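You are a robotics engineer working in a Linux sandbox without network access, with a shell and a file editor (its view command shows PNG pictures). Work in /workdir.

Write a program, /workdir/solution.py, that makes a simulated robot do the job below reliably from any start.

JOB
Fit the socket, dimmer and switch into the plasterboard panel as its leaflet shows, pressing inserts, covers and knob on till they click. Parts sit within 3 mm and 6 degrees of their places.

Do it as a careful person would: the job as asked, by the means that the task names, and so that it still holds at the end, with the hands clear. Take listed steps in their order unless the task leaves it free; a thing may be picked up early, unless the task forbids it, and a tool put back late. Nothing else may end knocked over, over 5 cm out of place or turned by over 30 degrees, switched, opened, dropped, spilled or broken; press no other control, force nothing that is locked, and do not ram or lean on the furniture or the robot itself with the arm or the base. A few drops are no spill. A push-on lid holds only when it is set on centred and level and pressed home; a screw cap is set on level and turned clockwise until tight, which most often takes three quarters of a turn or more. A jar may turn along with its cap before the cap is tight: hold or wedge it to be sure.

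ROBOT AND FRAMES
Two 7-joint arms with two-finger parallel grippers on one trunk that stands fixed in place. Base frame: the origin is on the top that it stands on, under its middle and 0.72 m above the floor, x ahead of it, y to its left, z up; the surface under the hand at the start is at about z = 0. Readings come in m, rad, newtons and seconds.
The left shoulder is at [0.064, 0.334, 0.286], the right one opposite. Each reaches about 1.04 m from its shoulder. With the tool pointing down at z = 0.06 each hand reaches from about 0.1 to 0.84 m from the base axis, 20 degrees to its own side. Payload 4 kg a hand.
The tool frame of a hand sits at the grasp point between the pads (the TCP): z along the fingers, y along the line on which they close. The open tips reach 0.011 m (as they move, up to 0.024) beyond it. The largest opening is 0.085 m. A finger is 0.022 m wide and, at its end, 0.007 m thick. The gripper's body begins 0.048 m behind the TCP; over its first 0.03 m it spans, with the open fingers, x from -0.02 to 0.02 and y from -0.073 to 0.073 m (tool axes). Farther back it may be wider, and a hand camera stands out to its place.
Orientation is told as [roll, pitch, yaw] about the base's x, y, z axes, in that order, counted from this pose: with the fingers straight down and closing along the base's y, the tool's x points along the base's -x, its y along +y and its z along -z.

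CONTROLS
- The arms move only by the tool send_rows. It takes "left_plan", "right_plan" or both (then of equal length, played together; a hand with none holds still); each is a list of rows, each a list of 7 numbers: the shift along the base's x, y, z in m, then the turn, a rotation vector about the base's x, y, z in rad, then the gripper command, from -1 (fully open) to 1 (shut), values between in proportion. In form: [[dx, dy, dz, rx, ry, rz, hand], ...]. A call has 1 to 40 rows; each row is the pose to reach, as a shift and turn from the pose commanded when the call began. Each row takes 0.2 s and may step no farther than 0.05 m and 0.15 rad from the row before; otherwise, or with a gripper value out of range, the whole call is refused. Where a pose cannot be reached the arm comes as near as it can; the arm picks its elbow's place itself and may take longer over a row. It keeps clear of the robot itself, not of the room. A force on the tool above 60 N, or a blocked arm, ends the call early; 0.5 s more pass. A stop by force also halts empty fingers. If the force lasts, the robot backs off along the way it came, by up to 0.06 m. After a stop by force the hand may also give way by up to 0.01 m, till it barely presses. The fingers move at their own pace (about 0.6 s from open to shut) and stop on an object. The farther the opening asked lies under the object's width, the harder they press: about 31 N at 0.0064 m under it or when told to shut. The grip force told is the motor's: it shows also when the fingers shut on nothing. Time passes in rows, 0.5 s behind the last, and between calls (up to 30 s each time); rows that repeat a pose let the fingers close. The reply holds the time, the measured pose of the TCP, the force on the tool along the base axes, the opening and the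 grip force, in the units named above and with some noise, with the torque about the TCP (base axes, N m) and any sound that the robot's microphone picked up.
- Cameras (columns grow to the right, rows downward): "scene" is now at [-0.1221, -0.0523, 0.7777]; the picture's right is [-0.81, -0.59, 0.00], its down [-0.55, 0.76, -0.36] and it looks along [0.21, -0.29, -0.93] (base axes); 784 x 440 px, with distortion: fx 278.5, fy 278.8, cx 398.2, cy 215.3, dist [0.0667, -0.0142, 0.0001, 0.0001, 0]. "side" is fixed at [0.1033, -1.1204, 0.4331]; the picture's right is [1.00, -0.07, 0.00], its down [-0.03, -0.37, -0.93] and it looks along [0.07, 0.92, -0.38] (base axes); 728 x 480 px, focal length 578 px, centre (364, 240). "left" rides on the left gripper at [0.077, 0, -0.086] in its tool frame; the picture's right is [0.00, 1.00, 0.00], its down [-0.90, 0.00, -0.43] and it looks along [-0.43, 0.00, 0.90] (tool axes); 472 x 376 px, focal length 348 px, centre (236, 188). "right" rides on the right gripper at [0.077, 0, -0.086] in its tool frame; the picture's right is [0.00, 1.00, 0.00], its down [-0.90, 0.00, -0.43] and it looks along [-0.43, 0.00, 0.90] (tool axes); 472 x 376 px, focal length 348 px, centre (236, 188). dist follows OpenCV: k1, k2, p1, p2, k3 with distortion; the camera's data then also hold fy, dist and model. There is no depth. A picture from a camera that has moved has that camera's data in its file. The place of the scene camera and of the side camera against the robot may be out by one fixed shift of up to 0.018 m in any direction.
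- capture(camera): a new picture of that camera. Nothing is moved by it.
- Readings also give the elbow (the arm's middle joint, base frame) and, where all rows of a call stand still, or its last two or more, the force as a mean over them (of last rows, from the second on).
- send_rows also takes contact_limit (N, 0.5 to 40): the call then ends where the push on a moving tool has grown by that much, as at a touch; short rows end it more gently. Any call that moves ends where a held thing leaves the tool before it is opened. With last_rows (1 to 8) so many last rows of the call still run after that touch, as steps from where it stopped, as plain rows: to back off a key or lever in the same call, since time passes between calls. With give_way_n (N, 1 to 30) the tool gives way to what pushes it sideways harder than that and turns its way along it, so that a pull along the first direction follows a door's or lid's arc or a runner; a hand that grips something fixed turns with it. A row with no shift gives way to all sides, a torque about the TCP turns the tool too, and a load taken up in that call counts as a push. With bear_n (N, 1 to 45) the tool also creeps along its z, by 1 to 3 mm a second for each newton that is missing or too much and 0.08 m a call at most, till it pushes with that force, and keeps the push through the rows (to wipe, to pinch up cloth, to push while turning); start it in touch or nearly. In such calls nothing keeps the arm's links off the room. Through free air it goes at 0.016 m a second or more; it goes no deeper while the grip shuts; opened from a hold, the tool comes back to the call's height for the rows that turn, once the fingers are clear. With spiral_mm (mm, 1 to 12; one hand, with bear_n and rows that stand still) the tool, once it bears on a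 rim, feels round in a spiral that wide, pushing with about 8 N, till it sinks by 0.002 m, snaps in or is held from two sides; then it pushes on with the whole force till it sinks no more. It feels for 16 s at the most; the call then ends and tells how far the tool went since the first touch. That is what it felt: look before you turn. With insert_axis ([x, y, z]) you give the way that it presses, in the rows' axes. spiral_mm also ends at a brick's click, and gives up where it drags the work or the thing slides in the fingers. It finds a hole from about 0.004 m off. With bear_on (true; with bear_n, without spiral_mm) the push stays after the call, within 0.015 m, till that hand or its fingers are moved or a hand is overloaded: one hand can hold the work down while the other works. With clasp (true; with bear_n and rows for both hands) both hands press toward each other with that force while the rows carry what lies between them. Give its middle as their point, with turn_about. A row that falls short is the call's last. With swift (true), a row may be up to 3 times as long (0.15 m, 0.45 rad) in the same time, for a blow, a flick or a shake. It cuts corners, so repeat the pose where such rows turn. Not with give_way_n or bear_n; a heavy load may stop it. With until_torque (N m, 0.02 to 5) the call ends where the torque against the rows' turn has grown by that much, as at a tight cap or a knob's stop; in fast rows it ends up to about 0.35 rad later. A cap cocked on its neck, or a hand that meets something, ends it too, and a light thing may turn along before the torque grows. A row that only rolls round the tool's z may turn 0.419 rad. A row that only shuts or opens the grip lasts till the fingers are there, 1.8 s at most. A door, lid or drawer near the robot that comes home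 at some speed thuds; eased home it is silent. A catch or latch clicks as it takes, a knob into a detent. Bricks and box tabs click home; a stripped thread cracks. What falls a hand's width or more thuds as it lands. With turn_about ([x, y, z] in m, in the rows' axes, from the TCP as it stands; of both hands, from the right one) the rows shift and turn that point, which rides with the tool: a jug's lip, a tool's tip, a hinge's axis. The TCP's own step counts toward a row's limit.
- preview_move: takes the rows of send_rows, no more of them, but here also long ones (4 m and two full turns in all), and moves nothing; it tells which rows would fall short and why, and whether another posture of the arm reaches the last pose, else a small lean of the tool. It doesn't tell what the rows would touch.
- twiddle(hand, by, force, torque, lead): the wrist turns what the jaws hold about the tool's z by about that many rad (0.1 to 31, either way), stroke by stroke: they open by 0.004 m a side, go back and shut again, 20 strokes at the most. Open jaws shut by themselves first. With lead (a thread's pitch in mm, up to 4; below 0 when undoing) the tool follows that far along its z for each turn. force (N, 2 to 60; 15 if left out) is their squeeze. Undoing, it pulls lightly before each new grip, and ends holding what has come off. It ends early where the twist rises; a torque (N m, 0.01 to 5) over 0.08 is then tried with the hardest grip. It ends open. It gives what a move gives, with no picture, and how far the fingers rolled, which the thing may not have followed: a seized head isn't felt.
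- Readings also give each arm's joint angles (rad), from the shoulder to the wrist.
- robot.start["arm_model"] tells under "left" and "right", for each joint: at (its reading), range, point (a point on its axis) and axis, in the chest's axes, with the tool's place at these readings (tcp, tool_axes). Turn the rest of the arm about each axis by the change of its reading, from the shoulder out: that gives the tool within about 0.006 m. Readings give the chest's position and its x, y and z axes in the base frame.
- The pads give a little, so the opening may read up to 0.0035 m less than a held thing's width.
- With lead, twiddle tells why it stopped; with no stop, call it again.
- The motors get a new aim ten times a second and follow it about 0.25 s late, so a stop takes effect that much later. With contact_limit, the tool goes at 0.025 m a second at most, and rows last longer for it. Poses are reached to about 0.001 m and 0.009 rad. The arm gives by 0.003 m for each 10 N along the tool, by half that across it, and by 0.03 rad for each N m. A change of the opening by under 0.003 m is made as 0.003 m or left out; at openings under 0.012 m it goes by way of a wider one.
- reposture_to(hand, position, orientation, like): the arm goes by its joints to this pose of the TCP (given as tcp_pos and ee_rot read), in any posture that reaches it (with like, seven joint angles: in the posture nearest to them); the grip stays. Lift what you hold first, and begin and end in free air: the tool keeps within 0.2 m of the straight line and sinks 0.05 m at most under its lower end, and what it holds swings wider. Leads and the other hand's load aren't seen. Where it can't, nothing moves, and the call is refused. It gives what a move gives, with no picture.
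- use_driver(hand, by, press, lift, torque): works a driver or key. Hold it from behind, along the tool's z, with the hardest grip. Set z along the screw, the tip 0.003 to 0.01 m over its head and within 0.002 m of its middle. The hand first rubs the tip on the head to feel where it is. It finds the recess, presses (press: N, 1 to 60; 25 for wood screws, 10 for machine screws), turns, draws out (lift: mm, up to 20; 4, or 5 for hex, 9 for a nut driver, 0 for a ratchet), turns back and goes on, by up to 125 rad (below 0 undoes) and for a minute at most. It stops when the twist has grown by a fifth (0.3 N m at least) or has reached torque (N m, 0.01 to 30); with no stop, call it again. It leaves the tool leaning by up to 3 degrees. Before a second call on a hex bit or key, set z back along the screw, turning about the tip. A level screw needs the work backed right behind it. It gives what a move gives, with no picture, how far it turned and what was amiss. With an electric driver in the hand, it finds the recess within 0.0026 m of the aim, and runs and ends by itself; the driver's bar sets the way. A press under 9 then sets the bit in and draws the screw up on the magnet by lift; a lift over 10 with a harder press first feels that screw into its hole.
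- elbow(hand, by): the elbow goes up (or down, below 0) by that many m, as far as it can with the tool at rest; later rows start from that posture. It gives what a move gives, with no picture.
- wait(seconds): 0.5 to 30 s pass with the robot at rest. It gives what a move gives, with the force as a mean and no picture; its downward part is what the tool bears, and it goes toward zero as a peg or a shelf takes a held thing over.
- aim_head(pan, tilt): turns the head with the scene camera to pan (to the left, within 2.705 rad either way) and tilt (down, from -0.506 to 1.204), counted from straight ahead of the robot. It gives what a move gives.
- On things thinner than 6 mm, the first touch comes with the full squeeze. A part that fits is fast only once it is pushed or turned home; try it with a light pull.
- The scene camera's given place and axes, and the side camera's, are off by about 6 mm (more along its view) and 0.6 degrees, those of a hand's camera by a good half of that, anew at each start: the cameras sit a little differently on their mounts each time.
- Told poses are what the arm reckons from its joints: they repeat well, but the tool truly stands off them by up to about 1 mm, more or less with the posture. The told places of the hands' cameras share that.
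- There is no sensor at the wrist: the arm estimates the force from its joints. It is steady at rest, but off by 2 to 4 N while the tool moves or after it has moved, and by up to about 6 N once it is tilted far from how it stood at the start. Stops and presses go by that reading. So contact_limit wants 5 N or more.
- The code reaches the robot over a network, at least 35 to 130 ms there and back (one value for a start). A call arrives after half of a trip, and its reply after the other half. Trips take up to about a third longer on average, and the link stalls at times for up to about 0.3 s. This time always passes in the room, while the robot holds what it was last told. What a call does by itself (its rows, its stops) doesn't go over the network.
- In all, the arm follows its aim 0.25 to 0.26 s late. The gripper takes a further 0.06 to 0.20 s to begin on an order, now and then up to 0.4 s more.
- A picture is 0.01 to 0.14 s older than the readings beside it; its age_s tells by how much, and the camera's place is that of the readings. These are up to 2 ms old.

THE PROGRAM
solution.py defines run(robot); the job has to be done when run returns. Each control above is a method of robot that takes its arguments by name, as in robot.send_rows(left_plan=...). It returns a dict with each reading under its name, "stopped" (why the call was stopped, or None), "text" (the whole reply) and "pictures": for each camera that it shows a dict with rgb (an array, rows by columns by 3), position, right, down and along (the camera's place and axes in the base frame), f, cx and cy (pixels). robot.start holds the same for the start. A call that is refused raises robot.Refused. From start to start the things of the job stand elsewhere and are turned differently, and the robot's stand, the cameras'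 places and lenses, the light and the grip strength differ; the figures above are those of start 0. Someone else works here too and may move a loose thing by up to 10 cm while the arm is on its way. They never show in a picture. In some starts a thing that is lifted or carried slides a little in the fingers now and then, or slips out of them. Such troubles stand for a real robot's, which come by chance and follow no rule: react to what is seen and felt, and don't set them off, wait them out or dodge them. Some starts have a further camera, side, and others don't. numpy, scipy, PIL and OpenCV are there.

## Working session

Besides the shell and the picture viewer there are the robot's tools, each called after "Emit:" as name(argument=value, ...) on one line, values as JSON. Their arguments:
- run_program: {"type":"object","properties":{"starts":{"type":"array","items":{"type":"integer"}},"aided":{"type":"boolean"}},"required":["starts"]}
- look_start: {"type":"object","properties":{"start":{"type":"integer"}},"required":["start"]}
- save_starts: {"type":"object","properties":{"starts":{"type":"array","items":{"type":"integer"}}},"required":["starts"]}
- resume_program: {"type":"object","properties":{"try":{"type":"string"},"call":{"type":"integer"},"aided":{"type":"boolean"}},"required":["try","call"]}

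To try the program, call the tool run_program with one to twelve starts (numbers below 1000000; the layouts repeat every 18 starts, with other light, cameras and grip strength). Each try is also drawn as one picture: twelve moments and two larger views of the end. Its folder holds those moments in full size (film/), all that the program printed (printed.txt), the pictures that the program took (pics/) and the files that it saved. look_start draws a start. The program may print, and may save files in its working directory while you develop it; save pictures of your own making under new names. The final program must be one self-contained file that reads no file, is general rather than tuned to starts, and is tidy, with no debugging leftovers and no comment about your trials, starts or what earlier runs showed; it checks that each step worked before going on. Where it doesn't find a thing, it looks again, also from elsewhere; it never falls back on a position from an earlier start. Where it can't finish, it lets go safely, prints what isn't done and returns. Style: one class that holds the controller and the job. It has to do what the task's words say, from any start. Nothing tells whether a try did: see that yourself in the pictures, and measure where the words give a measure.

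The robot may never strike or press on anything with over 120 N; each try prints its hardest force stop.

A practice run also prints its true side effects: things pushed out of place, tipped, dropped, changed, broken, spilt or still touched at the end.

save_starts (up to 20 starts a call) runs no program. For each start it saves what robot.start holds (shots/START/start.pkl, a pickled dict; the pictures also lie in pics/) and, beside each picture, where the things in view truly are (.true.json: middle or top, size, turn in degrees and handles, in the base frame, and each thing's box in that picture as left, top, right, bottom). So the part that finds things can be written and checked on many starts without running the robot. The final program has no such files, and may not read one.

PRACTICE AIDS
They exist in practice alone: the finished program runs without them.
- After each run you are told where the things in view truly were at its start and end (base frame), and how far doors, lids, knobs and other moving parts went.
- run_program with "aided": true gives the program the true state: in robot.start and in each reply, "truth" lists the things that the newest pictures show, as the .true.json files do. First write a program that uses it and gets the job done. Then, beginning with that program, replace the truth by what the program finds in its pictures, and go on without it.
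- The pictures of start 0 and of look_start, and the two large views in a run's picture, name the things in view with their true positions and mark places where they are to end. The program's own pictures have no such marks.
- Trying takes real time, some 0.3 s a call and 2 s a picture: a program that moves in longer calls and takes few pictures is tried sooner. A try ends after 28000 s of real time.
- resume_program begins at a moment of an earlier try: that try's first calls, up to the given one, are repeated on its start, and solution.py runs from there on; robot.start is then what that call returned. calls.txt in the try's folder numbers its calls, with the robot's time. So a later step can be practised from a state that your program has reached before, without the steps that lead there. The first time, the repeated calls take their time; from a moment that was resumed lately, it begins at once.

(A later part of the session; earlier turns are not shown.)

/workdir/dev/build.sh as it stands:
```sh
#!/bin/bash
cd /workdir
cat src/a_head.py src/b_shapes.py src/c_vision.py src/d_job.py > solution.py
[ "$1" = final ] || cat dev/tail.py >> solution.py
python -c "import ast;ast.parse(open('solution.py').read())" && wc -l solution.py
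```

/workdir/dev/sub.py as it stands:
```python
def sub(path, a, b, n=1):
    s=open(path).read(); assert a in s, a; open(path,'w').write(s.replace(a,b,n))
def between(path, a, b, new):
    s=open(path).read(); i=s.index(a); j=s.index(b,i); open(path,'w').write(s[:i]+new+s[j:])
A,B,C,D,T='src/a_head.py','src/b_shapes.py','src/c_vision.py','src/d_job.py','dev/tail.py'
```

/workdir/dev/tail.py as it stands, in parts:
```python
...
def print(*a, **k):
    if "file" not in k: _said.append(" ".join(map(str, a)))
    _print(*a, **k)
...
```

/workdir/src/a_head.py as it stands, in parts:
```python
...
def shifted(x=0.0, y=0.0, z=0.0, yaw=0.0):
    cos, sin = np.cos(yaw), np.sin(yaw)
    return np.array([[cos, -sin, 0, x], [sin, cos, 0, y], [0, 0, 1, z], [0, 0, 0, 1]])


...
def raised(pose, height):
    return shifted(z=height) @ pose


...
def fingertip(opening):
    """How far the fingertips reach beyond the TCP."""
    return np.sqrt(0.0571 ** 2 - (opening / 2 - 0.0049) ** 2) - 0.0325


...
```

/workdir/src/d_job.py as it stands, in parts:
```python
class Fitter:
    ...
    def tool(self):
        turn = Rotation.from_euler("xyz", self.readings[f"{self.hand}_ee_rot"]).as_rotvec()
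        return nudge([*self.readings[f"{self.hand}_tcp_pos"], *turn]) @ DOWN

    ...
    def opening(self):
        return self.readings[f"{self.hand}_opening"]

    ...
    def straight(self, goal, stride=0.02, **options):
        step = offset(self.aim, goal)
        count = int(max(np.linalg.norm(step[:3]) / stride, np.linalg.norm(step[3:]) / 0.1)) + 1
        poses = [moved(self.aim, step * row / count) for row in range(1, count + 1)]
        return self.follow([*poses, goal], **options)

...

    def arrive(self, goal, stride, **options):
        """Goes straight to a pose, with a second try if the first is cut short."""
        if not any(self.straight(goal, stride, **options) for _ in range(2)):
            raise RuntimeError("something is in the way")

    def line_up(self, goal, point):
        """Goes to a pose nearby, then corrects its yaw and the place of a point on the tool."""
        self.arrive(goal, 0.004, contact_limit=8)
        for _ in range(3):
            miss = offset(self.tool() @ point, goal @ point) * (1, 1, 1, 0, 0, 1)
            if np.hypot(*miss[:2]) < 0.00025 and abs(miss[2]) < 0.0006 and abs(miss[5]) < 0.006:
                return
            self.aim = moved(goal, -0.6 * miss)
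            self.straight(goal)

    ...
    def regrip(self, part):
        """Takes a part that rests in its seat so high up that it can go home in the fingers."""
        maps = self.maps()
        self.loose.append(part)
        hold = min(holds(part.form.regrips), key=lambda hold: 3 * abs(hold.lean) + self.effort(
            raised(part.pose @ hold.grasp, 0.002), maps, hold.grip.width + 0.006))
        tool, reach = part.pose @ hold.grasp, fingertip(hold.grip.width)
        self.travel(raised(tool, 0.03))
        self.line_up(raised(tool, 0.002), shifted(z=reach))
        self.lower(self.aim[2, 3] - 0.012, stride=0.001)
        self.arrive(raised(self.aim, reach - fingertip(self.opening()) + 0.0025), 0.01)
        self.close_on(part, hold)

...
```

Emit:
run_program(starts=[144,148,167,168,169,170])

```text
start 144: the program ran to its end; ended at 1056 s after 609 calls; force stops 0; side effects: none; picture: runs/058_start144/film.png
truly, at the start (base frame, m): wall box middle [0.18, -0.077, 0.024], turned -109.0 degrees; wall box middle [0.313, -0.076, 0.024], turned -74.0 degrees; wall box middle [0.496, -0.101, 0.024], turned -74.0 degrees; triple frame middle [0.42, -0.278, 0.006], turned -90.0 degrees; socket insert middle [0.442, -0.521, 0.02], turned -82.0 degrees; dimmer insert middle [0.194, -0.488, 0.028], turned -86.0 degrees; switch insert middle [0.336, -0.509, 0.02], turned -104.0 degrees; socket cover middle [0.272, 0.079, 0.007], turned -79.0 degrees; dimmer cover middle [0.109, -0.565, 0.007], turned -94.0 degrees; switch rocker middle [0.382, 0.022, 0.007], turned -106.0 degrees; dimmer knob middle [0.321, -0.637, 0.008], turned -76.0 degrees; panel leaflet middle [0.662, -0.22, 0.133], turned -91.0 degrees; worn stator middle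 [0.34, 0.155, 0.05], turned -90.0 degrees; wing nut middle [0.43, 0.17, 0.012], turned -120.0 degrees; new stator middle [0.24, 0.16, 0.05], turned -90.0 degrees
truly, at the end (base frame, m): wall box middle [0.26, -0.281, 0.034], turned -92.0 degrees; wall box middle [0.26, -0.209, 0.034], turned -91.0 degrees; wall box middle [0.26, -0.35, 0.034], turned -89.0 degrees; triple frame middle [0.26, -0.28, 0.062], turned -90.0 degrees; socket insert middle [0.26, -0.209, 0.05], turned -90.0 degrees; dimmer insert middle [0.26, -0.28, 0.057], turned -90.0 degrees; switch insert middle [0.26, -0.351, 0.05], turned -90.0 degrees; socket cover middle [0.26, -0.209, 0.066], turned -90.0 degrees; dimmer cover middle [0.26, -0.28, 0.066], turned -90.0 degrees; switch rocker middle [0.26, -0.351, 0.066], turned -90.0 degrees; dimmer knob middle [0.26, -0.28, 0.082], turned -53.0 degrees; scrap tray middle [0.275, 0.545, 0.018], turned -90.0 degrees; outlet flange middle [0.405, 0.375, 0.027], turned -87.0 degrees; pump leaflet middle [0.649, 0.335, 0.133], turned -90.0 degrees; wing nut middle [0.43, 0.245, 0.012], turned -70.0 degrees
socket insert: dropped on purpose
dimmer insert: it slipped out of the fingers
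dimmer insert: dropped on purpose
switch insert: dropped on purpose

start 148: the program ran to its end; ended at 1614 s after 810 calls; force stops 0; side effects: none; picture: runs/058_start148/film.png
truly, at the start (base frame, m): wall box middle [0.224, -0.07, 0.024], turned -82.0 degrees; wall box middle [0.316, -0.04, 0.024], turned -94.0 degrees; wall box middle [0.422, 0.001, 0.024], turned -118.0 degrees; triple frame middle [0.398, -0.269, 0.006], turned -77.0 degrees; socket insert middle [0.411, -0.572, 0.02], turned -93.0 degrees; dimmer insert middle [0.205, -0.502, 0.028], turned -72.0 degrees; switch insert middle [0.314, -0.523, 0.02], turned -72.0 degrees; socket cover middle [0.228, 0.039, 0.007], turned -116.0 degrees; dimmer cover middle [0.151, -0.632, 0.007], turned -63.0 degrees; switch rocker middle [0.329, 0.063, 0.007], turned -83.0 degrees; dimmer knob middle [0.359, -0.651, 0.008], turned -68.0 degrees; panel leaflet middle [0.609, -0.284, 0.133], turned -90.0 degrees; worn stator middle [0.34, 0.155, 0.05], turned -90.0 degrees; wing nut middle [0.43, 0.17, 0.012], turned -120.0 degrees; new stator middle [0.24, 0.16, 0.05], turned -90.0 degrees
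truly, at the end (base frame, m): wall box middle [0.26, -0.209, 0.034], turned -89.0 degrees; wall box middle [0.259, -0.28, 0.034], turned -90.0 degrees; wall box middle [0.26, -0.351, 0.034], turned -88.0 degrees; triple frame middle [0.26, -0.28, 0.062], turned -90.0 degrees; socket insert middle [0.26, -0.209, 0.05], turned -90.0 degrees; dimmer insert middle [0.26, -0.28, 0.057], turned 90.0 degrees; switch insert middle [0.26, -0.351, 0.05], turned -90.0 degrees; socket cover middle [0.26, -0.209, 0.066], turned -90.0 degrees; dimmer cover middle [0.26, -0.28, 0.066], turned -90.0 degrees; switch rocker middle [0.26, -0.351, 0.066], turned -90.0 degrees; dimmer knob middle [0.26, -0.28, 0.082], turned -50.0 degrees; scrap tray middle [0.275, 0.545, 0.018], turned -90.0 degrees; outlet flange middle [0.405, 0.375, 0.027], turned -87.0 degrees; panel leaflet middle [0.609, -0.284, 0.133], turned -90.0 degrees; pump leaflet middle [0.649, 0.335, 0.133], turned -90.0 degrees; wing nut middle [0.43, 0.245, 0.012], turned -70.0 degrees
socket insert: dropped on purpose
dimmer insert: dropped on purpose
dimmer insert: it slipped out of the fingers
switch insert: it slipped out of the fingers
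switch insert: dropped on purpose
frame: it slipped out of the fingers
frame: it slipped out of the fingers

start 167: the program ran to its end; ended at 1233 s after 674 calls; force stops 0; side effects: none; picture: runs/058_start167/film.png
truly, at the start (base frame, m): wall box middle [0.137, -0.076, 0.024], turned -67.0 degrees; wall box middle [0.286, -0.037, 0.024], turned -103.0 degrees; wall box middle [0.475, -0.162, 0.024], turned -83.0 degrees; triple frame middle [0.372, -0.255, 0.006], turned -91.0 degrees; socket insert middle [0.443, -0.448, 0.02], turned -94.0 degrees; dimmer insert middle [0.2, -0.519, 0.028], turned -102.0 degrees; switch insert middle [0.316, -0.475, 0.02], turned -75.0 degrees; socket cover middle [0.156, 0.09, 0.007], turned -56.0 degrees; dimmer cover middle [0.245, -0.615, 0.007], turned -56.0 degrees; switch rocker middle [0.383, 0.005, 0.007], turned -95.0 degrees; dimmer knob middle [0.385, -0.595, 0.008], turned -96.0 degrees; worn stator middle [0.34, 0.155, 0.05], turned -90.0 degrees; wing nut middle [0.43, 0.17, 0.012], turned -120.0 degrees; panel leaflet middle [0.654, -0.256, 0.133], turned -87.0 degrees; new stator middle [0.24, 0.16, 0.05], turned -90.0 degrees; wing nut middle [0.43, 0.245, 0.012], turned -70.0 degrees
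truly, at the end (base frame, m): wall box middle [0.26, -0.209, 0.034], turned -89.0 degrees; wall box middle [0.259, -0.28, 0.034], turned -89.0 degrees; wall box middle [0.26, -0.352, 0.034], turned -92.0 degrees; triple frame middle [0.26, -0.28, 0.062], turned -90.0 degrees; socket insert middle [0.26, -0.209, 0.05], turned -90.0 degrees; dimmer insert middle [0.26, -0.28, 0.057], turned -90.0 degrees; switch insert middle [0.26, -0.351, 0.05], turned 90.0 degrees; socket cover middle [0.26, -0.209, 0.066], turned -90.0 degrees; dimmer cover middle [0.26, -0.28, 0.066], turned -90.0 degrees; switch rocker middle [0.26, -0.351, 0.066], turned -90.0 degrees; dimmer knob middle [0.26, -0.28, 0.082], turned -51.0 degrees; scrap tray middle [0.275, 0.545, 0.018], turned -90.0 degrees; outlet flange middle [0.405, 0.375, 0.027], turned -87.0 degrees; pump leaflet middle [0.649, 0.335, 0.133], turned -90.0 degrees; wing nut middle [0.43, 0.245, 0.012], turned -70.0 degrees
socket insert: dropped on purpose
dimmer insert: dropped on purpose
switch insert: dropped on purpose
switch insert: it was not between the fingers
socket cover: it is not home

start 168: the program ran to its end; ended at 897 s after 527 calls; force stops 0; side effects: none; picture: runs/058_start168/film.png
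truly, at the start (base frame, m): wall box middle [0.102, -0.103, 0.024], turned -100.0 degrees; wall box middle [0.241, -0.052, 0.024], turned -104.0 degrees; wall box middle [0.465, -0.031, 0.024], turned -129.0 degrees; triple frame middle [0.425, -0.243, 0.006], turned -86.0 degrees; socket insert middle [0.404, -0.492, 0.02], turned -108.0 degrees; dimmer insert middle [0.128, -0.524, 0.028], turned -120.0 degrees; switch insert middle [0.283, -0.513, 0.02], turned -113.0 degrees; socket cover middle [0.118, 0.009, 0.007], turned -104.0 degrees; dimmer cover middle [0.293, -0.646, 0.007], turned -98.0 degrees; switch rocker middle [0.367, 0.049, 0.007], turned -80.0 degrees; dimmer knob middle [0.412, -0.617, 0.008], turned -86.0 degrees; panel leaflet middle [0.614, -0.32, 0.133], turned -96.0 degrees; worn stator middle [0.34, 0.155, 0.05], turned -90.0 degrees; wing nut middle [0.43, 0.17, 0.012], turned -120.0 degrees; new stator middle [0.24, 0.16, 0.05], turned -90.0 degrees; wing nut middle [0.43, 0.245, 0.012], turned -70.0 degrees
truly, at the end (base frame, m): wall box middle [0.26, -0.351, 0.034], turned -91.0 degrees; wall box middle [0.26, -0.209, 0.034], turned -91.0 degrees; wall box middle [0.259, -0.28, 0.034], turned -88.0 degrees; triple frame middle [0.26, -0.28, 0.062], turned -90.0 degrees; socket insert middle [0.26, -0.209, 0.05], turned -90.0 degrees; dimmer insert middle [0.26, -0.28, 0.057], turned -90.0 degrees; switch insert middle [0.26, -0.351, 0.05], turned -89.0 degrees; socket cover middle [0.26, -0.209, 0.066], turned -90.0 degrees; dimmer cover middle [0.26, -0.28, 0.066], turned -90.0 degrees; switch rocker middle [0.26, -0.351, 0.066], turned -90.0 degrees; dimmer knob middle [0.26, -0.28, 0.082], turned -86.0 degrees; scrap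 tray middle [0.275, 0.545, 0.018], turned -90.0 degrees; outlet flange middle [0.405, 0.375, 0.027], turned -87.0 degrees; panel leaflet middle [0.614, -0.32, 0.133], turned -96.0 degrees; pump leaflet middle [0.649, 0.335, 0.133], turned -90.0 degrees; wing nut middle [0.43, 0.245, 0.012], turned -70.0 degrees
socket insert: dropped on purpose
dimmer insert: dropped on purpose
switch insert: dropped on purpose

start 169: the program ran to its end; ended at 960 s after 543 calls; force stops 0; side effects: none; picture: runs/058_start169/film.png
truly, at the start (base frame, m): wall box middle [0.218, -0.06, 0.024], turned -80.0 degrees; wall box middle [0.329, -0.056, 0.024], turned -81.0 degrees; wall box middle [0.436, -0.042, 0.024], turned -116.0 degrees; triple frame middle [0.421, -0.285, 0.006], turned -86.0 degrees; socket insert middle [0.383, -0.48, 0.02], turned -88.0 degrees; dimmer insert middle [0.115, -0.528, 0.028], turned -59.0 degrees; switch insert middle [0.259, -0.483, 0.02], turned -81.0 degrees; socket cover middle [0.151, 0.04, 0.007], turned -116.0 degrees; dimmer cover middle [0.251, -0.601, 0.007], turned -63.0 degrees; switch rocker middle [0.317, 0.07, 0.007], turned -55.0 degrees; dimmer knob middle [0.336, -0.657, 0.008], turned -100.0 degrees; worn stator middle [0.34, 0.155, 0.05], turned -90.0 degrees; panel leaflet middle [0.606, -0.246, 0.133], turned -93.0 degrees; wing nut middle [0.43, 0.17, 0.012], turned -120.0 degrees; new stator middle [0.24, 0.16, 0.05], turned -90.0 degrees; wing nut middle [0.43, 0.245, 0.012], turned -70.0 degrees
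truly, at the end (base frame, m): wall box middle [0.26, -0.21, 0.034], turned -89.0 degrees; wall box middle [0.26, -0.279, 0.034], turned -94.0 degrees; wall box middle [0.26, -0.351, 0.034], turned -88.0 degrees; triple frame middle [0.26, -0.28, 0.062], turned -90.0 degrees; socket insert middle [0.26, -0.209, 0.05], turned -90.0 degrees; dimmer insert middle [0.26, -0.28, 0.057], turned -89.0 degrees; switch insert middle [0.26, -0.351, 0.05], turned -90.0 degrees; socket cover middle [0.26, -0.209, 0.066], turned -90.0 degrees; dimmer cover middle [0.26, -0.28, 0.066], turned -90.0 degrees; switch rocker middle [0.26, -0.351, 0.066], turned -90.0 degrees; dimmer knob middle [0.26, -0.28, 0.082], turned -146.0 degrees; scrap tray middle [0.275, 0.545, 0.018], turned -90.0 degrees; outlet flange middle [0.405, 0.375, 0.027], turned -87.0 degrees; pump leaflet middle [0.649, 0.335, 0.133], turned -90.0 degrees; wing nut middle [0.43, 0.245, 0.012], turned -70.0 degrees
socket insert: dropped on purpose
dimmer insert: dropped on purpose
switch insert: dropped on purpose

start 170: the program ran to its end; ended at 1097 s after 617 calls; force stops 0; side effects: none; picture: runs/058_start170/film.png
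truly, at the start (base frame, m): wall box middle [0.128, -0.122, 0.024], turned -89.0 degrees; wall box middle [0.335, -0.038, 0.024], turned -105.0 degrees; wall box middle [0.485, -0.095, 0.024], turned -90.0 degrees; triple frame middle [0.44, -0.271, 0.006], turned -126.0 degrees; socket insert middle [0.439, -0.564, 0.02], turned -83.0 degrees; dimmer insert middle [0.088, -0.439, 0.028], turned -72.0 degrees; switch insert middle [0.329, -0.493, 0.02], turned -111.0 degrees; socket cover middle [0.33, 0.066, 0.007], turned -120.0 degrees; dimmer cover middle [0.119, -0.633, 0.007], turned -70.0 degrees; switch rocker middle [0.241, -0.031, 0.007], turned -91.0 degrees; dimmer knob middle [0.359, -0.583, 0.008], turned -120.0 degrees; worn stator middle [0.34, 0.155, 0.05], turned -90.0 degrees; panel leaflet middle [0.658, -0.312, 0.133], turned -91.0 degrees; wing nut middle [0.43, 0.17, 0.012], turned -120.0 degrees; new stator middle [0.24, 0.16, 0.05], turned -90.0 degrees
truly, at the end (base frame, m): wall box middle [0.26, -0.351, 0.034], turned -91.0 degrees; wall box middle [0.26, -0.28, 0.034], turned -90.0 degrees; wall box middle [0.26, -0.209, 0.034], turned -88.0 degrees; triple frame middle [0.26, -0.28, 0.062], turned -90.0 degrees; socket insert middle [0.26, -0.209, 0.05], turned -89.0 degrees; dimmer insert middle [0.26, -0.28, 0.057], turned -90.0 degrees; switch insert middle [0.26, -0.351, 0.05], turned 90.0 degrees; socket cover middle [0.26, -0.209, 0.066], turned -90.0 degrees; dimmer cover middle [0.26, -0.28, 0.066], turned -90.0 degrees; switch rocker middle [0.26, -0.351, 0.066], turned -90.0 degrees; dimmer knob middle [0.26, -0.28, 0.082], turned -53.0 degrees; scrap tray middle [0.275, 0.545, 0.018], turned -90.0 degrees; outlet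 flange middle [0.405, 0.375, 0.027], turned -87.0 degrees; pump leaflet middle [0.649, 0.335, 0.133], turned -90.0 degrees; wing nut middle [0.43, 0.245, 0.012], turned -70.0 degrees; panel leaflet middle [0.658, -0.312, 0.133], turned -91.0 degrees
socket insert: dropped on purpose
dimmer insert: dropped on purpose
switch insert: dropped on purpose
socket cover: it slipped out of the fingers
```

```bash
cd /workdir; grep -B16 -A3 "RECOVER.*not home" runs/058_start167/log.txt | cut -c1-170 | head -24; grep -h "TURN" runs/058*/log.txt | wc -l
```

```text
  measure True [ 0.2 -0.  -0.1] [-0. -0.  0.] sup 0.95
  measure True [-0.1  0.2 -0.2] [-0. -0. -1.] sup 0.95
  travel #512 [ 260.7 -209.3  114.9] -90.1 [0.23, 0.54, 0.14, 1.03, 0.0, 0.0] j [-0.1  0.3 -0.7  2.4  0.4  0.6  0.6]
  held  [ 0.3 -0.5 -0.4] [-3. -0.  1.] sup 0.92 top 0.17
  drift 1 [-0.7  0.3 -0.1] [-0.  0.  3.] sup 0.98 n 106
   #518 t=996 {'contact_limit': 7} z=93.7 tip=73.7 F [1.3, 0.2, 2.8] w 0.0552 the force on the tool changed by as much 
  WIGGLE sank 3.3 [0.7, -1.0, 1.6]
   #520 t=1003 {'contact_limit': 7} z=88.4 tip=68.5 F [-0.5, -0.6, 2.7] w 0.0552 the force on the tool changed by as much 
  lower_in True [-0.1 -0.2  3.1] [2. 2. 4.]
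  travel #523 [ 259.9 -209.   119.2] -179.9 [0.23, 0.54, 0.14, -0.54, -0.0, 0.0] j [ 0.2  0.2 -0.4  2.4  0.1  0.5 -0.7]
   #528 t=1018 {'contact_limit': 7} z=88.0 tip=68.0 F [-1.9, -0.6, 8.5] w 0.0548 the force on the tool changed by as much 
   #531 t=1023 {'contact_limit': 22} z=88.1 tip=68.1 F [-0.6, 0.9, 2.5] w 0.0548 the force on the tool changed by as much 
   #532 t=1025 {'contact_limit': 30} z=88.1 tip=68.1 F [-0.3, 0.0, 2.6] w 0.0548 the force on the tool changed by as much 
   #533 t=1028 {'contact_limit': 38} z=88.1 tip=68.1 F [0.0, -0.8, 3.1] w 0.0548 the force on the tool changed by as much 
  drift 8 [-0.1  0.2  0.1] [-1.  0. -0.] sup 0.94 n 369
  inspect [-0.6  0.1 -0.8] [-4. 18.  1.] sup 0.82 n 85
  RECOVER #537 pic 109  w 0.0852 [ 260.1 -208.7  133.1] -180.0 sup 0.82 ['socket cover: it is not home']
  travel #540 [ 340.6 -522.   326.3] 145.6 [0.34, -0.6, 0.35, 0.0, 0.0, 0.0] j [-0.4  0.1  0.2  1.7 -0.   1.3  0. ]
  plan socket cover [ 259.9 -209.    58.4] -0.0 cost 0.12 turn 180 lean -0.07 final
  travel #542 [ 267.6 -208.6  149.8] 180.0 [0.27, 0.48, 0.17, -0.48, -0.09, 0.0] j [ 0.2  0.2 -0.3  2.3  0.   0.8 -0.5]
--
== ('switch rocker', 2) None t=1187 #643
== start ('knob', 1)
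  plan knob [ 386.3 -594.6    0. ] -0.0 cost 0.21 turn 158 lean -0.14 final
8
```

```bash
cd /workdir; sed -n 519,532p runs/058_start167/calls.txt; cat > solution.py <<'E'
def run(robot):
    s = robot.start
    print(s["right_tcp_pos"], s["right_opening"], s["right_finger_force"], s["right_ft_force"])
    robot.capture(camera="right")
    g = 1 - 2 * (0.0552 + 0.0075) / 0.085
    for dz in [-0.001] * 8 + [0.001] * 5:
        r = robot.send_rows(right_plan=[[0, 0, dz, 0, 0, 0, g]] * 2)
        print(dz, r["right_tcp_pos"], r["right_opening"], r["right_finger_force"], r["right_ft_force"], r["stopped"], r.get("heard"))
E
```

```text
519 1001.8 s send_rows
520 1003.0 s send_rows
521 1004.2 s send_rows
522 1005.9 s send_rows
523 1010.4 s send_rows
524 1012.6 s send_rows
525 1013.7 s send_rows
526 1014.8 s send_rows
527 1015.8 s send_rows
528 1018.2 s send_rows
529 1019.3 s send_rows
530 1021.0 s send_rows
531 1023.0 s send_rows
532 1025.2 s send_rows
```

Emit:
resume_program(try="058_start167", call=527)

```text
start 167: the program ran to its end; ended at 1031 s after 14 calls; force stops 0; side effects: none; picture: runs/059_start167/film.png
truly, at the start (base frame, m): wall box middle [0.137, -0.076, 0.024], turned -67.0 degrees; wall box middle [0.286, -0.037, 0.024], turned -103.0 degrees; wall box middle [0.475, -0.162, 0.024], turned -83.0 degrees; triple frame middle [0.372, -0.255, 0.006], turned -91.0 degrees; socket insert middle [0.443, -0.448, 0.02], turned -94.0 degrees; dimmer insert middle [0.2, -0.519, 0.028], turned -102.0 degrees; switch insert middle [0.316, -0.475, 0.02], turned -75.0 degrees; socket cover middle [0.156, 0.09, 0.007], turned -56.0 degrees; dimmer cover middle [0.245, -0.615, 0.007], turned -56.0 degrees; switch rocker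 middle [0.383, 0.005, 0.007], turned -95.0 degrees; dimmer knob middle [0.385, -0.595, 0.008], turned -96.0 degrees; worn stator middle [0.34, 0.155, 0.05], turned -90.0 degrees; wing nut middle [0.43, 0.17, 0.012], turned -120.0 degrees; panel leaflet middle [0.654, -0.256, 0.133], turned -87.0 degrees; new stator middle [0.24, 0.16, 0.05], turned -90.0 degrees; wing nut middle [0.43, 0.245, 0.012], turned -70.0 degrees
truly, at the end (base frame, m): wall box middle [0.26, -0.209, 0.034], turned -89.0 degrees; wall box middle [0.259, -0.28, 0.034], turned -89.0 degrees; wall box middle [0.26, -0.352, 0.034], turned -92.0 degrees; triple frame middle [0.259, -0.281, 0.062], turned -90.0 degrees; socket insert middle [0.26, -0.209, 0.05], turned -90.0 degrees; dimmer insert middle [0.26, -0.28, 0.057], turned -90.0 degrees; switch insert middle [0.26, -0.351, 0.05], turned 90.0 degrees; socket cover middle [0.26, -0.209, 0.068], turned -90.0 degrees; dimmer cover middle [0.245, -0.615, 0.007], turned -56.0 degrees; switch rocker middle [0.383, 0.005, 0.007], turned -95.0 degrees; dimmer knob middle [0.385, -0.595, 0.008], turned -96.0 degrees; scrap tray middle [0.275, 0.545, 0.018], turned -90.0 degrees; outlet flange middle [0.405, 0.375, 0.027], turned -87.0 degrees; new stator middle [0.24, 0.16, 0.05], turned -90.0 degrees; worn stator middle [0.34, 0.155, 0.05], turned -90.0 degrees; panel leaflet middle [0.654, -0.256, 0.133], turned -87.0 degrees
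[0.2609, -0.2094, 0.091] 0.0631 0.1 [-0.3, 0.1, 2.5]
-0.001 [0.2603, -0.2094, 0.0898] 0.0631 0.2 [-0.3, -0.7, 1.8] None None
-0.001 [0.2604, -0.2093, 0.0889] 0.0631 0.0 [-0.4, 0.2, 1.8] None None
-0.001 [0.2604, -0.2094, 0.0877] 0.0631 0.1 [0.7, 0.2, 1.2] None None
-0.001 [0.26, -0.2095, 0.0867] 0.0631 0.2 [0.5, 0.2, 1.4] None None
-0.001 [0.2607, -0.2093, 0.0862] 0.0631 0.4 [1.0, 0.8, 2.4] None None
-0.001 [0.2606, -0.2094, 0.0862] 0.0631 0.1 [0.4, 0.7, 4.6] None None
-0.001 [0.2606, -0.2093, 0.0861] 0.0636 1.0 [-0.2, 0.8, 7.5] None None
-0.001 [0.2606, -0.2083, 0.0857] 0.0655 0.8 [-0.4, -0.2, 7.9] None None
0.001 [0.2608, -0.2092, 0.086] 0.064 1.0 [-0.4, 0.1, 7.5] None None
0.001 [0.2603, -0.2083, 0.0861] 0.0628 0.6 [-0.6, -0.6, 6.2] None None
0.001 [0.2601, -0.2085, 0.0862] 0.0628 0.2 [0.2, -1.0, 1.9] None None
0.001 [0.2603, -0.2084, 0.0872] 0.0628 0.1 [0.1, -1.2, 0.9] None None
0.001 [0.2605, -0.2085, 0.0885] 0.0628 0.0 [0.3, 0.5, 0.9] None None
```

```bash
cd /workdir; cat > solution.py <<'E'
def run(robot):
    s = robot.start
    print(s["right_tcp_pos"], s["right_opening"], s["right_finger_force"], s["right_ft_force"], s["text"][-250:])
    for dz, w in [(0.0025, 0.0627), (0, 0.0627), (0, 0.0627), (0, 0.064), (0, 0.0)]:
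        g = 1 - 2 * w / 0.085
        r = robot.send_rows(right_plan=[[0, 0, dz, 0, 0, 0, g]] * 2)
        print(dz, w, r["time"], r["right_tcp_pos"], r["right_opening"], r["right_finger_force"], r["right_ft_force"], r["stopped"], r.get("heard"))
E
```

```text
(no output)
```

Emit:
resume_program(try="058_start167", call=528)

```text
start 167: the program ran to its end; ended at 1024 s after 5 calls; force stops 0; side effects: gang frame is still touched; gang socket cover is still touched; picture: runs/060_start167/film.png
truly, at the start (base frame, m): wall box middle [0.137, -0.076, 0.024], turned -67.0 degrees; wall box middle [0.286, -0.037, 0.024], turned -103.0 degrees; wall box middle [0.475, -0.162, 0.024], turned -83.0 degrees; triple frame middle [0.372, -0.255, 0.006], turned -91.0 degrees; socket insert middle [0.443, -0.448, 0.02], turned -94.0 degrees; dimmer insert middle [0.2, -0.519, 0.028], turned -102.0 degrees; switch insert middle [0.316, -0.475, 0.02], turned -75.0 degrees; socket cover middle [0.156, 0.09, 0.007], turned -56.0 degrees; dimmer cover middle [0.245, -0.615, 0.007], turned -56.0 degrees; switch rocker middle [0.383, 0.005, 0.007], turned -95.0 degrees; dimmer knob middle [0.385, -0.595, 0.008], turned -96.0 degrees; worn stator middle [0.34, 0.155, 0.05], turned -90.0 degrees; wing nut middle [0.43, 0.17, 0.012], turned -120.0 degrees; panel leaflet middle [0.654, -0.256, 0.133], turned -87.0 degrees; new stator middle [0.24, 0.16, 0.05], turned -90.0 degrees; wing nut middle [0.43, 0.245, 0.012], turned -70.0 degrees
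truly, at the end (base frame, m): wall box middle [0.26, -0.209, 0.034], turned -89.0 degrees; wall box middle [0.259, -0.28, 0.034], turned -89.0 degrees; wall box middle [0.26, -0.352, 0.034], turned -92.0 degrees; triple frame middle [0.26, -0.28, 0.062], turned -90.0 degrees; socket insert middle [0.26, -0.209, 0.05], turned -90.0 degrees; dimmer insert middle [0.26, -0.28, 0.057], turned -90.0 degrees; switch insert middle [0.26, -0.351, 0.05], turned 90.0 degrees; socket cover middle [0.26, -0.209, 0.068], turned -90.0 degrees; dimmer cover middle [0.245, -0.615, 0.007], turned -56.0 degrees; switch rocker middle [0.383, 0.005, 0.007], turned -95.0 degrees; dimmer knob middle [0.385, -0.595, 0.008], turned -96.0 degrees; scrap tray middle [0.275, 0.545, 0.018], turned -90.0 degrees; outlet flange middle [0.405, 0.375, 0.027], turned -87.0 degrees; new stator middle [0.24, 0.16, 0.05], turned -90.0 degrees; worn stator middle [0.34, 0.155, 0.05], turned -90.0 degrees; panel leaflet middle [0.654, -0.256, 0.133], turned -87.0 degrees
[0.2609, -0.2092, 0.0881] 0.0548 4.5 [-1.9, -0.6, 8.5] 1.0, 0.0, 0.0001], [0.0, 1.0, 0.0], [-0.0001, 0.0, 1.0]]
head pan, tilt: [-0.536, 1.044]
stopped in row 9 (right hand): the force on the tool changed by as much as was asked; the commanded pose now lies on the row's line, as far along as the tool got
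0.0025 0.0627 1019.3 [0.261, -0.2091, 0.0881] 0.0631 0.0 [-0.4, 0.0, 0.9] None None
0 0.0627 1020.3 [0.2609, -0.2092, 0.0881] 0.0631 0.0 [-0.4, 0.0, 0.9] None None
0 0.0627 1021.3 [0.2609, -0.2092, 0.0881] 0.0631 0.0 [-0.4, 0.0, 1.0] None None
0 0.064 1022.4 [0.2609, -0.2092, 0.0881] 0.0631 0.2 [-0.4, 0.0, 1.0] None None
0 0.0 1024.1 [0.2609, -0.2091, 0.0882] 0.0548 31.6 [-0.4, 0.2, 1.2] None None
```

```bash
cd /workdir; python - <<'E'
exec(open('dev/sub.py').read())
sub(D,'''    def arrive(self, goal, stride, **options):
        """Goes straight to a pose, with a second try if the first is cut short."""
        if not any(self.straight(goal, stride, **options) for _ in range(2)):
            raise RuntimeError("something is in the way")

    def line_up(self, goal, point):
        """Goes to a pose nearby, then corrects its yaw and the place of a point on the tool."""
        self.arrive(goal, 0.004, contact_limit=8)
''','''    def line_up(self, goal, point):
        """Goes to a pose nearby, then corrects its yaw and the place of a point on the tool."""
        if not any(self.straight(goal, 0.004, contact_limit=8) for _ in range(2)):
            raise RuntimeError("something is in the way")
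''')
sub(D,"        self.arrive(raised(self.aim, reach - fingertip(self.opening()) + 0.0025), 0.01)\n",
"""        touch = self.tool()[2, 3] + reach - fingertip(self.opening())
        self.line_up(raised(tool, touch + 0.0025 - tool[2, 3]), shifted(z=reach))
""")
E
cat dev/mkresume.py; grep -h -A3 "travel.* 119\.[0-9]\]" runs/05[268]*/log.txt | grep "limit': 7\|limit': 22" | awk '{print $4,$5,$6,$11,$12,$NF}' | paste - - | head -70
```

```text
import sys,pickle,base64
run,snippet=sys.argv[1],open(sys.argv[2]).read()
src=''.join(open(f'/workdir/src/{n}.py').read() for n in('a_head','b_shapes','c_vision','d_job'))+open('/workdir/dev/tail.py').read()
st=pickle.load(open(f'/workdir/runs/{run}/state.pkl','rb'))
import zlib
blob=base64.b64encode(zlib.compress(pickle.dumps(st))).decode()
src+=f'''
import base64, zlib
def resumed(robot, n):
    st = pickle.loads(zlib.decompress(base64.b64decode("{blob}")))
    s = Fitter.__new__(Fitter)
    s.robot, s.readings = robot, dict(robot.start)
    s.held = s.lost = None; s.gap = FULL_OPENING; s.sounds = ""; s.failed_grasps = []; s._top = 0; s.phantoms = []; s.tints = dict(left=[], right=[])
    s.__dict__.update(st); s.skyline = st["skyline"].astype(np.float32)
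    s.loose = [thing(SHAPES[k], p, merit=2, view=None) for k, p in st["loose"] if k in dict(STEPS[n:])]
    s.fitted = [thing(SHAPES[k], s.panel @ shifted(GANGS[g], 0, SHAPES[k].home)) for k, g in STEPS[:n]]
    s.use(s.hand)
    return s
'''+snippet
open('/workdir/solution.py','w').write(src)
7} z=86.7 tip=68.5 w 0.0623 much	22} z=89.2 tip=69.2 w 0.0549 snap
7} z=86.2 tip=68.3 w 0.0633 much	22} z=89.3 tip=69.3 w 0.0548 snap
7} z=86.2 tip=68.0 w 0.0627 much	22} z=89.7 tip=69.7 w 0.0552 snap
7} z=86.4 tip=68.1 w 0.0619 much	22} z=89.3 tip=69.3 w 0.0547 snap
7} z=86.1 tip=68.1 w 0.0633 much	22} z=89.5 tip=69.6 w 0.0553 snap
7} z=86.3 tip=68.2 w 0.0628 much	22} z=89.3 tip=69.4 w 0.0552 snap
7} z=86.4 tip=68.2 w 0.0624 much	22} z=88.9 tip=69.0 w 0.0551 snap
7} z=86.4 tip=68.3 w 0.0629 much	22} z=89.5 tip=69.6 w 0.0551 snap
7} z=86.0 tip=68.1 w 0.0633 much	22} z=89.1 tip=69.2 w 0.0553 snap
7} z=86.6 tip=68.4 w 0.0623 much	22} z=89.5 tip=69.6 w 0.0551 snap
7} z=86.7 tip=68.4 w 0.0621 much	22} z=89.5 tip=69.5 w 0.0548 snap
7} z=86.7 tip=68.3 w 0.0619 much	22} z=88.7 tip=68.7 w 0.0549 snap
7} z=86.8 tip=68.5 w 0.062 much	22} z=89.3 tip=69.4 w 0.0553 snap
7} z=88.2 tip=68.2 w 0.0549 much	22} z=88.5 tip=68.5 w 0.0549 much
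7} z=86.0 tip=68.0 w 0.0632 much	22} z=89.5 tip=69.6 w 0.0552 snap
7} z=86.6 tip=68.4 w 0.0624 much	22} z=89.6 tip=69.5 w 0.0548 snap
7} z=86.3 tip=68.3 w 0.0632 much	22} z=89.6 tip=69.5 w 0.0547 snap
7} z=86.6 tip=68.3 w 0.0619 much	22} z=89.7 tip=69.7 w 0.0548 snap
7} z=71.5 tip=59.2 w 0.0806 much	7} z=87.0 tip=68.0 w 0.0592 much
22} z=88.3 tip=68.4 w 0.055 snap	7} z=86.4 tip=68.4 w 0.0634 much
22} z=89.6 tip=69.6 w 0.055 snap	7} z=86.3 tip=68.0 w 0.062 much
22} z=89.6 tip=69.7 w 0.0551 snap	7} z=87.0 tip=68.7 w 0.062 much
22} z=89.9 tip=69.9 w 0.0552 snap	7} z=86.7 tip=68.4 w 0.062 much
22} z=89.9 tip=69.9 w 0.0548 snap	7} z=85.9 tip=67.9 w 0.0632 much
22} z=89.2 tip=69.2 w 0.0548 snap	7} z=86.1 tip=68.0 w 0.0628 much
22} z=89.6 tip=69.6 w 0.0548 snap	7} z=90.8 tip=70.8 w 0.0548 much
7} z=86.3 tip=68.2 w 0.0629 much	22} z=89.0 tip=69.0 w 0.0548 snap
7} z=86.8 tip=68.5 w 0.062 much	22} z=89.3 tip=69.3 w 0.0548 snap
7} z=88.0 tip=68.0 w 0.0548 much	22} z=88.1 tip=68.1 w 0.0548 much
7} z=86.0 tip=68.0 w 0.0631 much	22} z=89.5 tip=69.5 w 0.0548 snap
7} z=86.9 tip=68.7 w 0.0624 much	22} z=89.3 tip=69.3 w 0.0548 snap
7} z=86.6 tip=68.3 w 0.0623 much	22} z=89.5 tip=69.5 w 0.0549 snap
7} z=98.5 tip=76.0 w 0.0549 much	7} z=86.9 tip=68.7 w 0.0624 much
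22} z=89.8 tip=69.8 w 0.0548 snap	7} z=90.9 tip=69.4 w 0.0548 much
```

```bash
cd /workdir; dev/build.sh
```

```text
1792 solution.py
```

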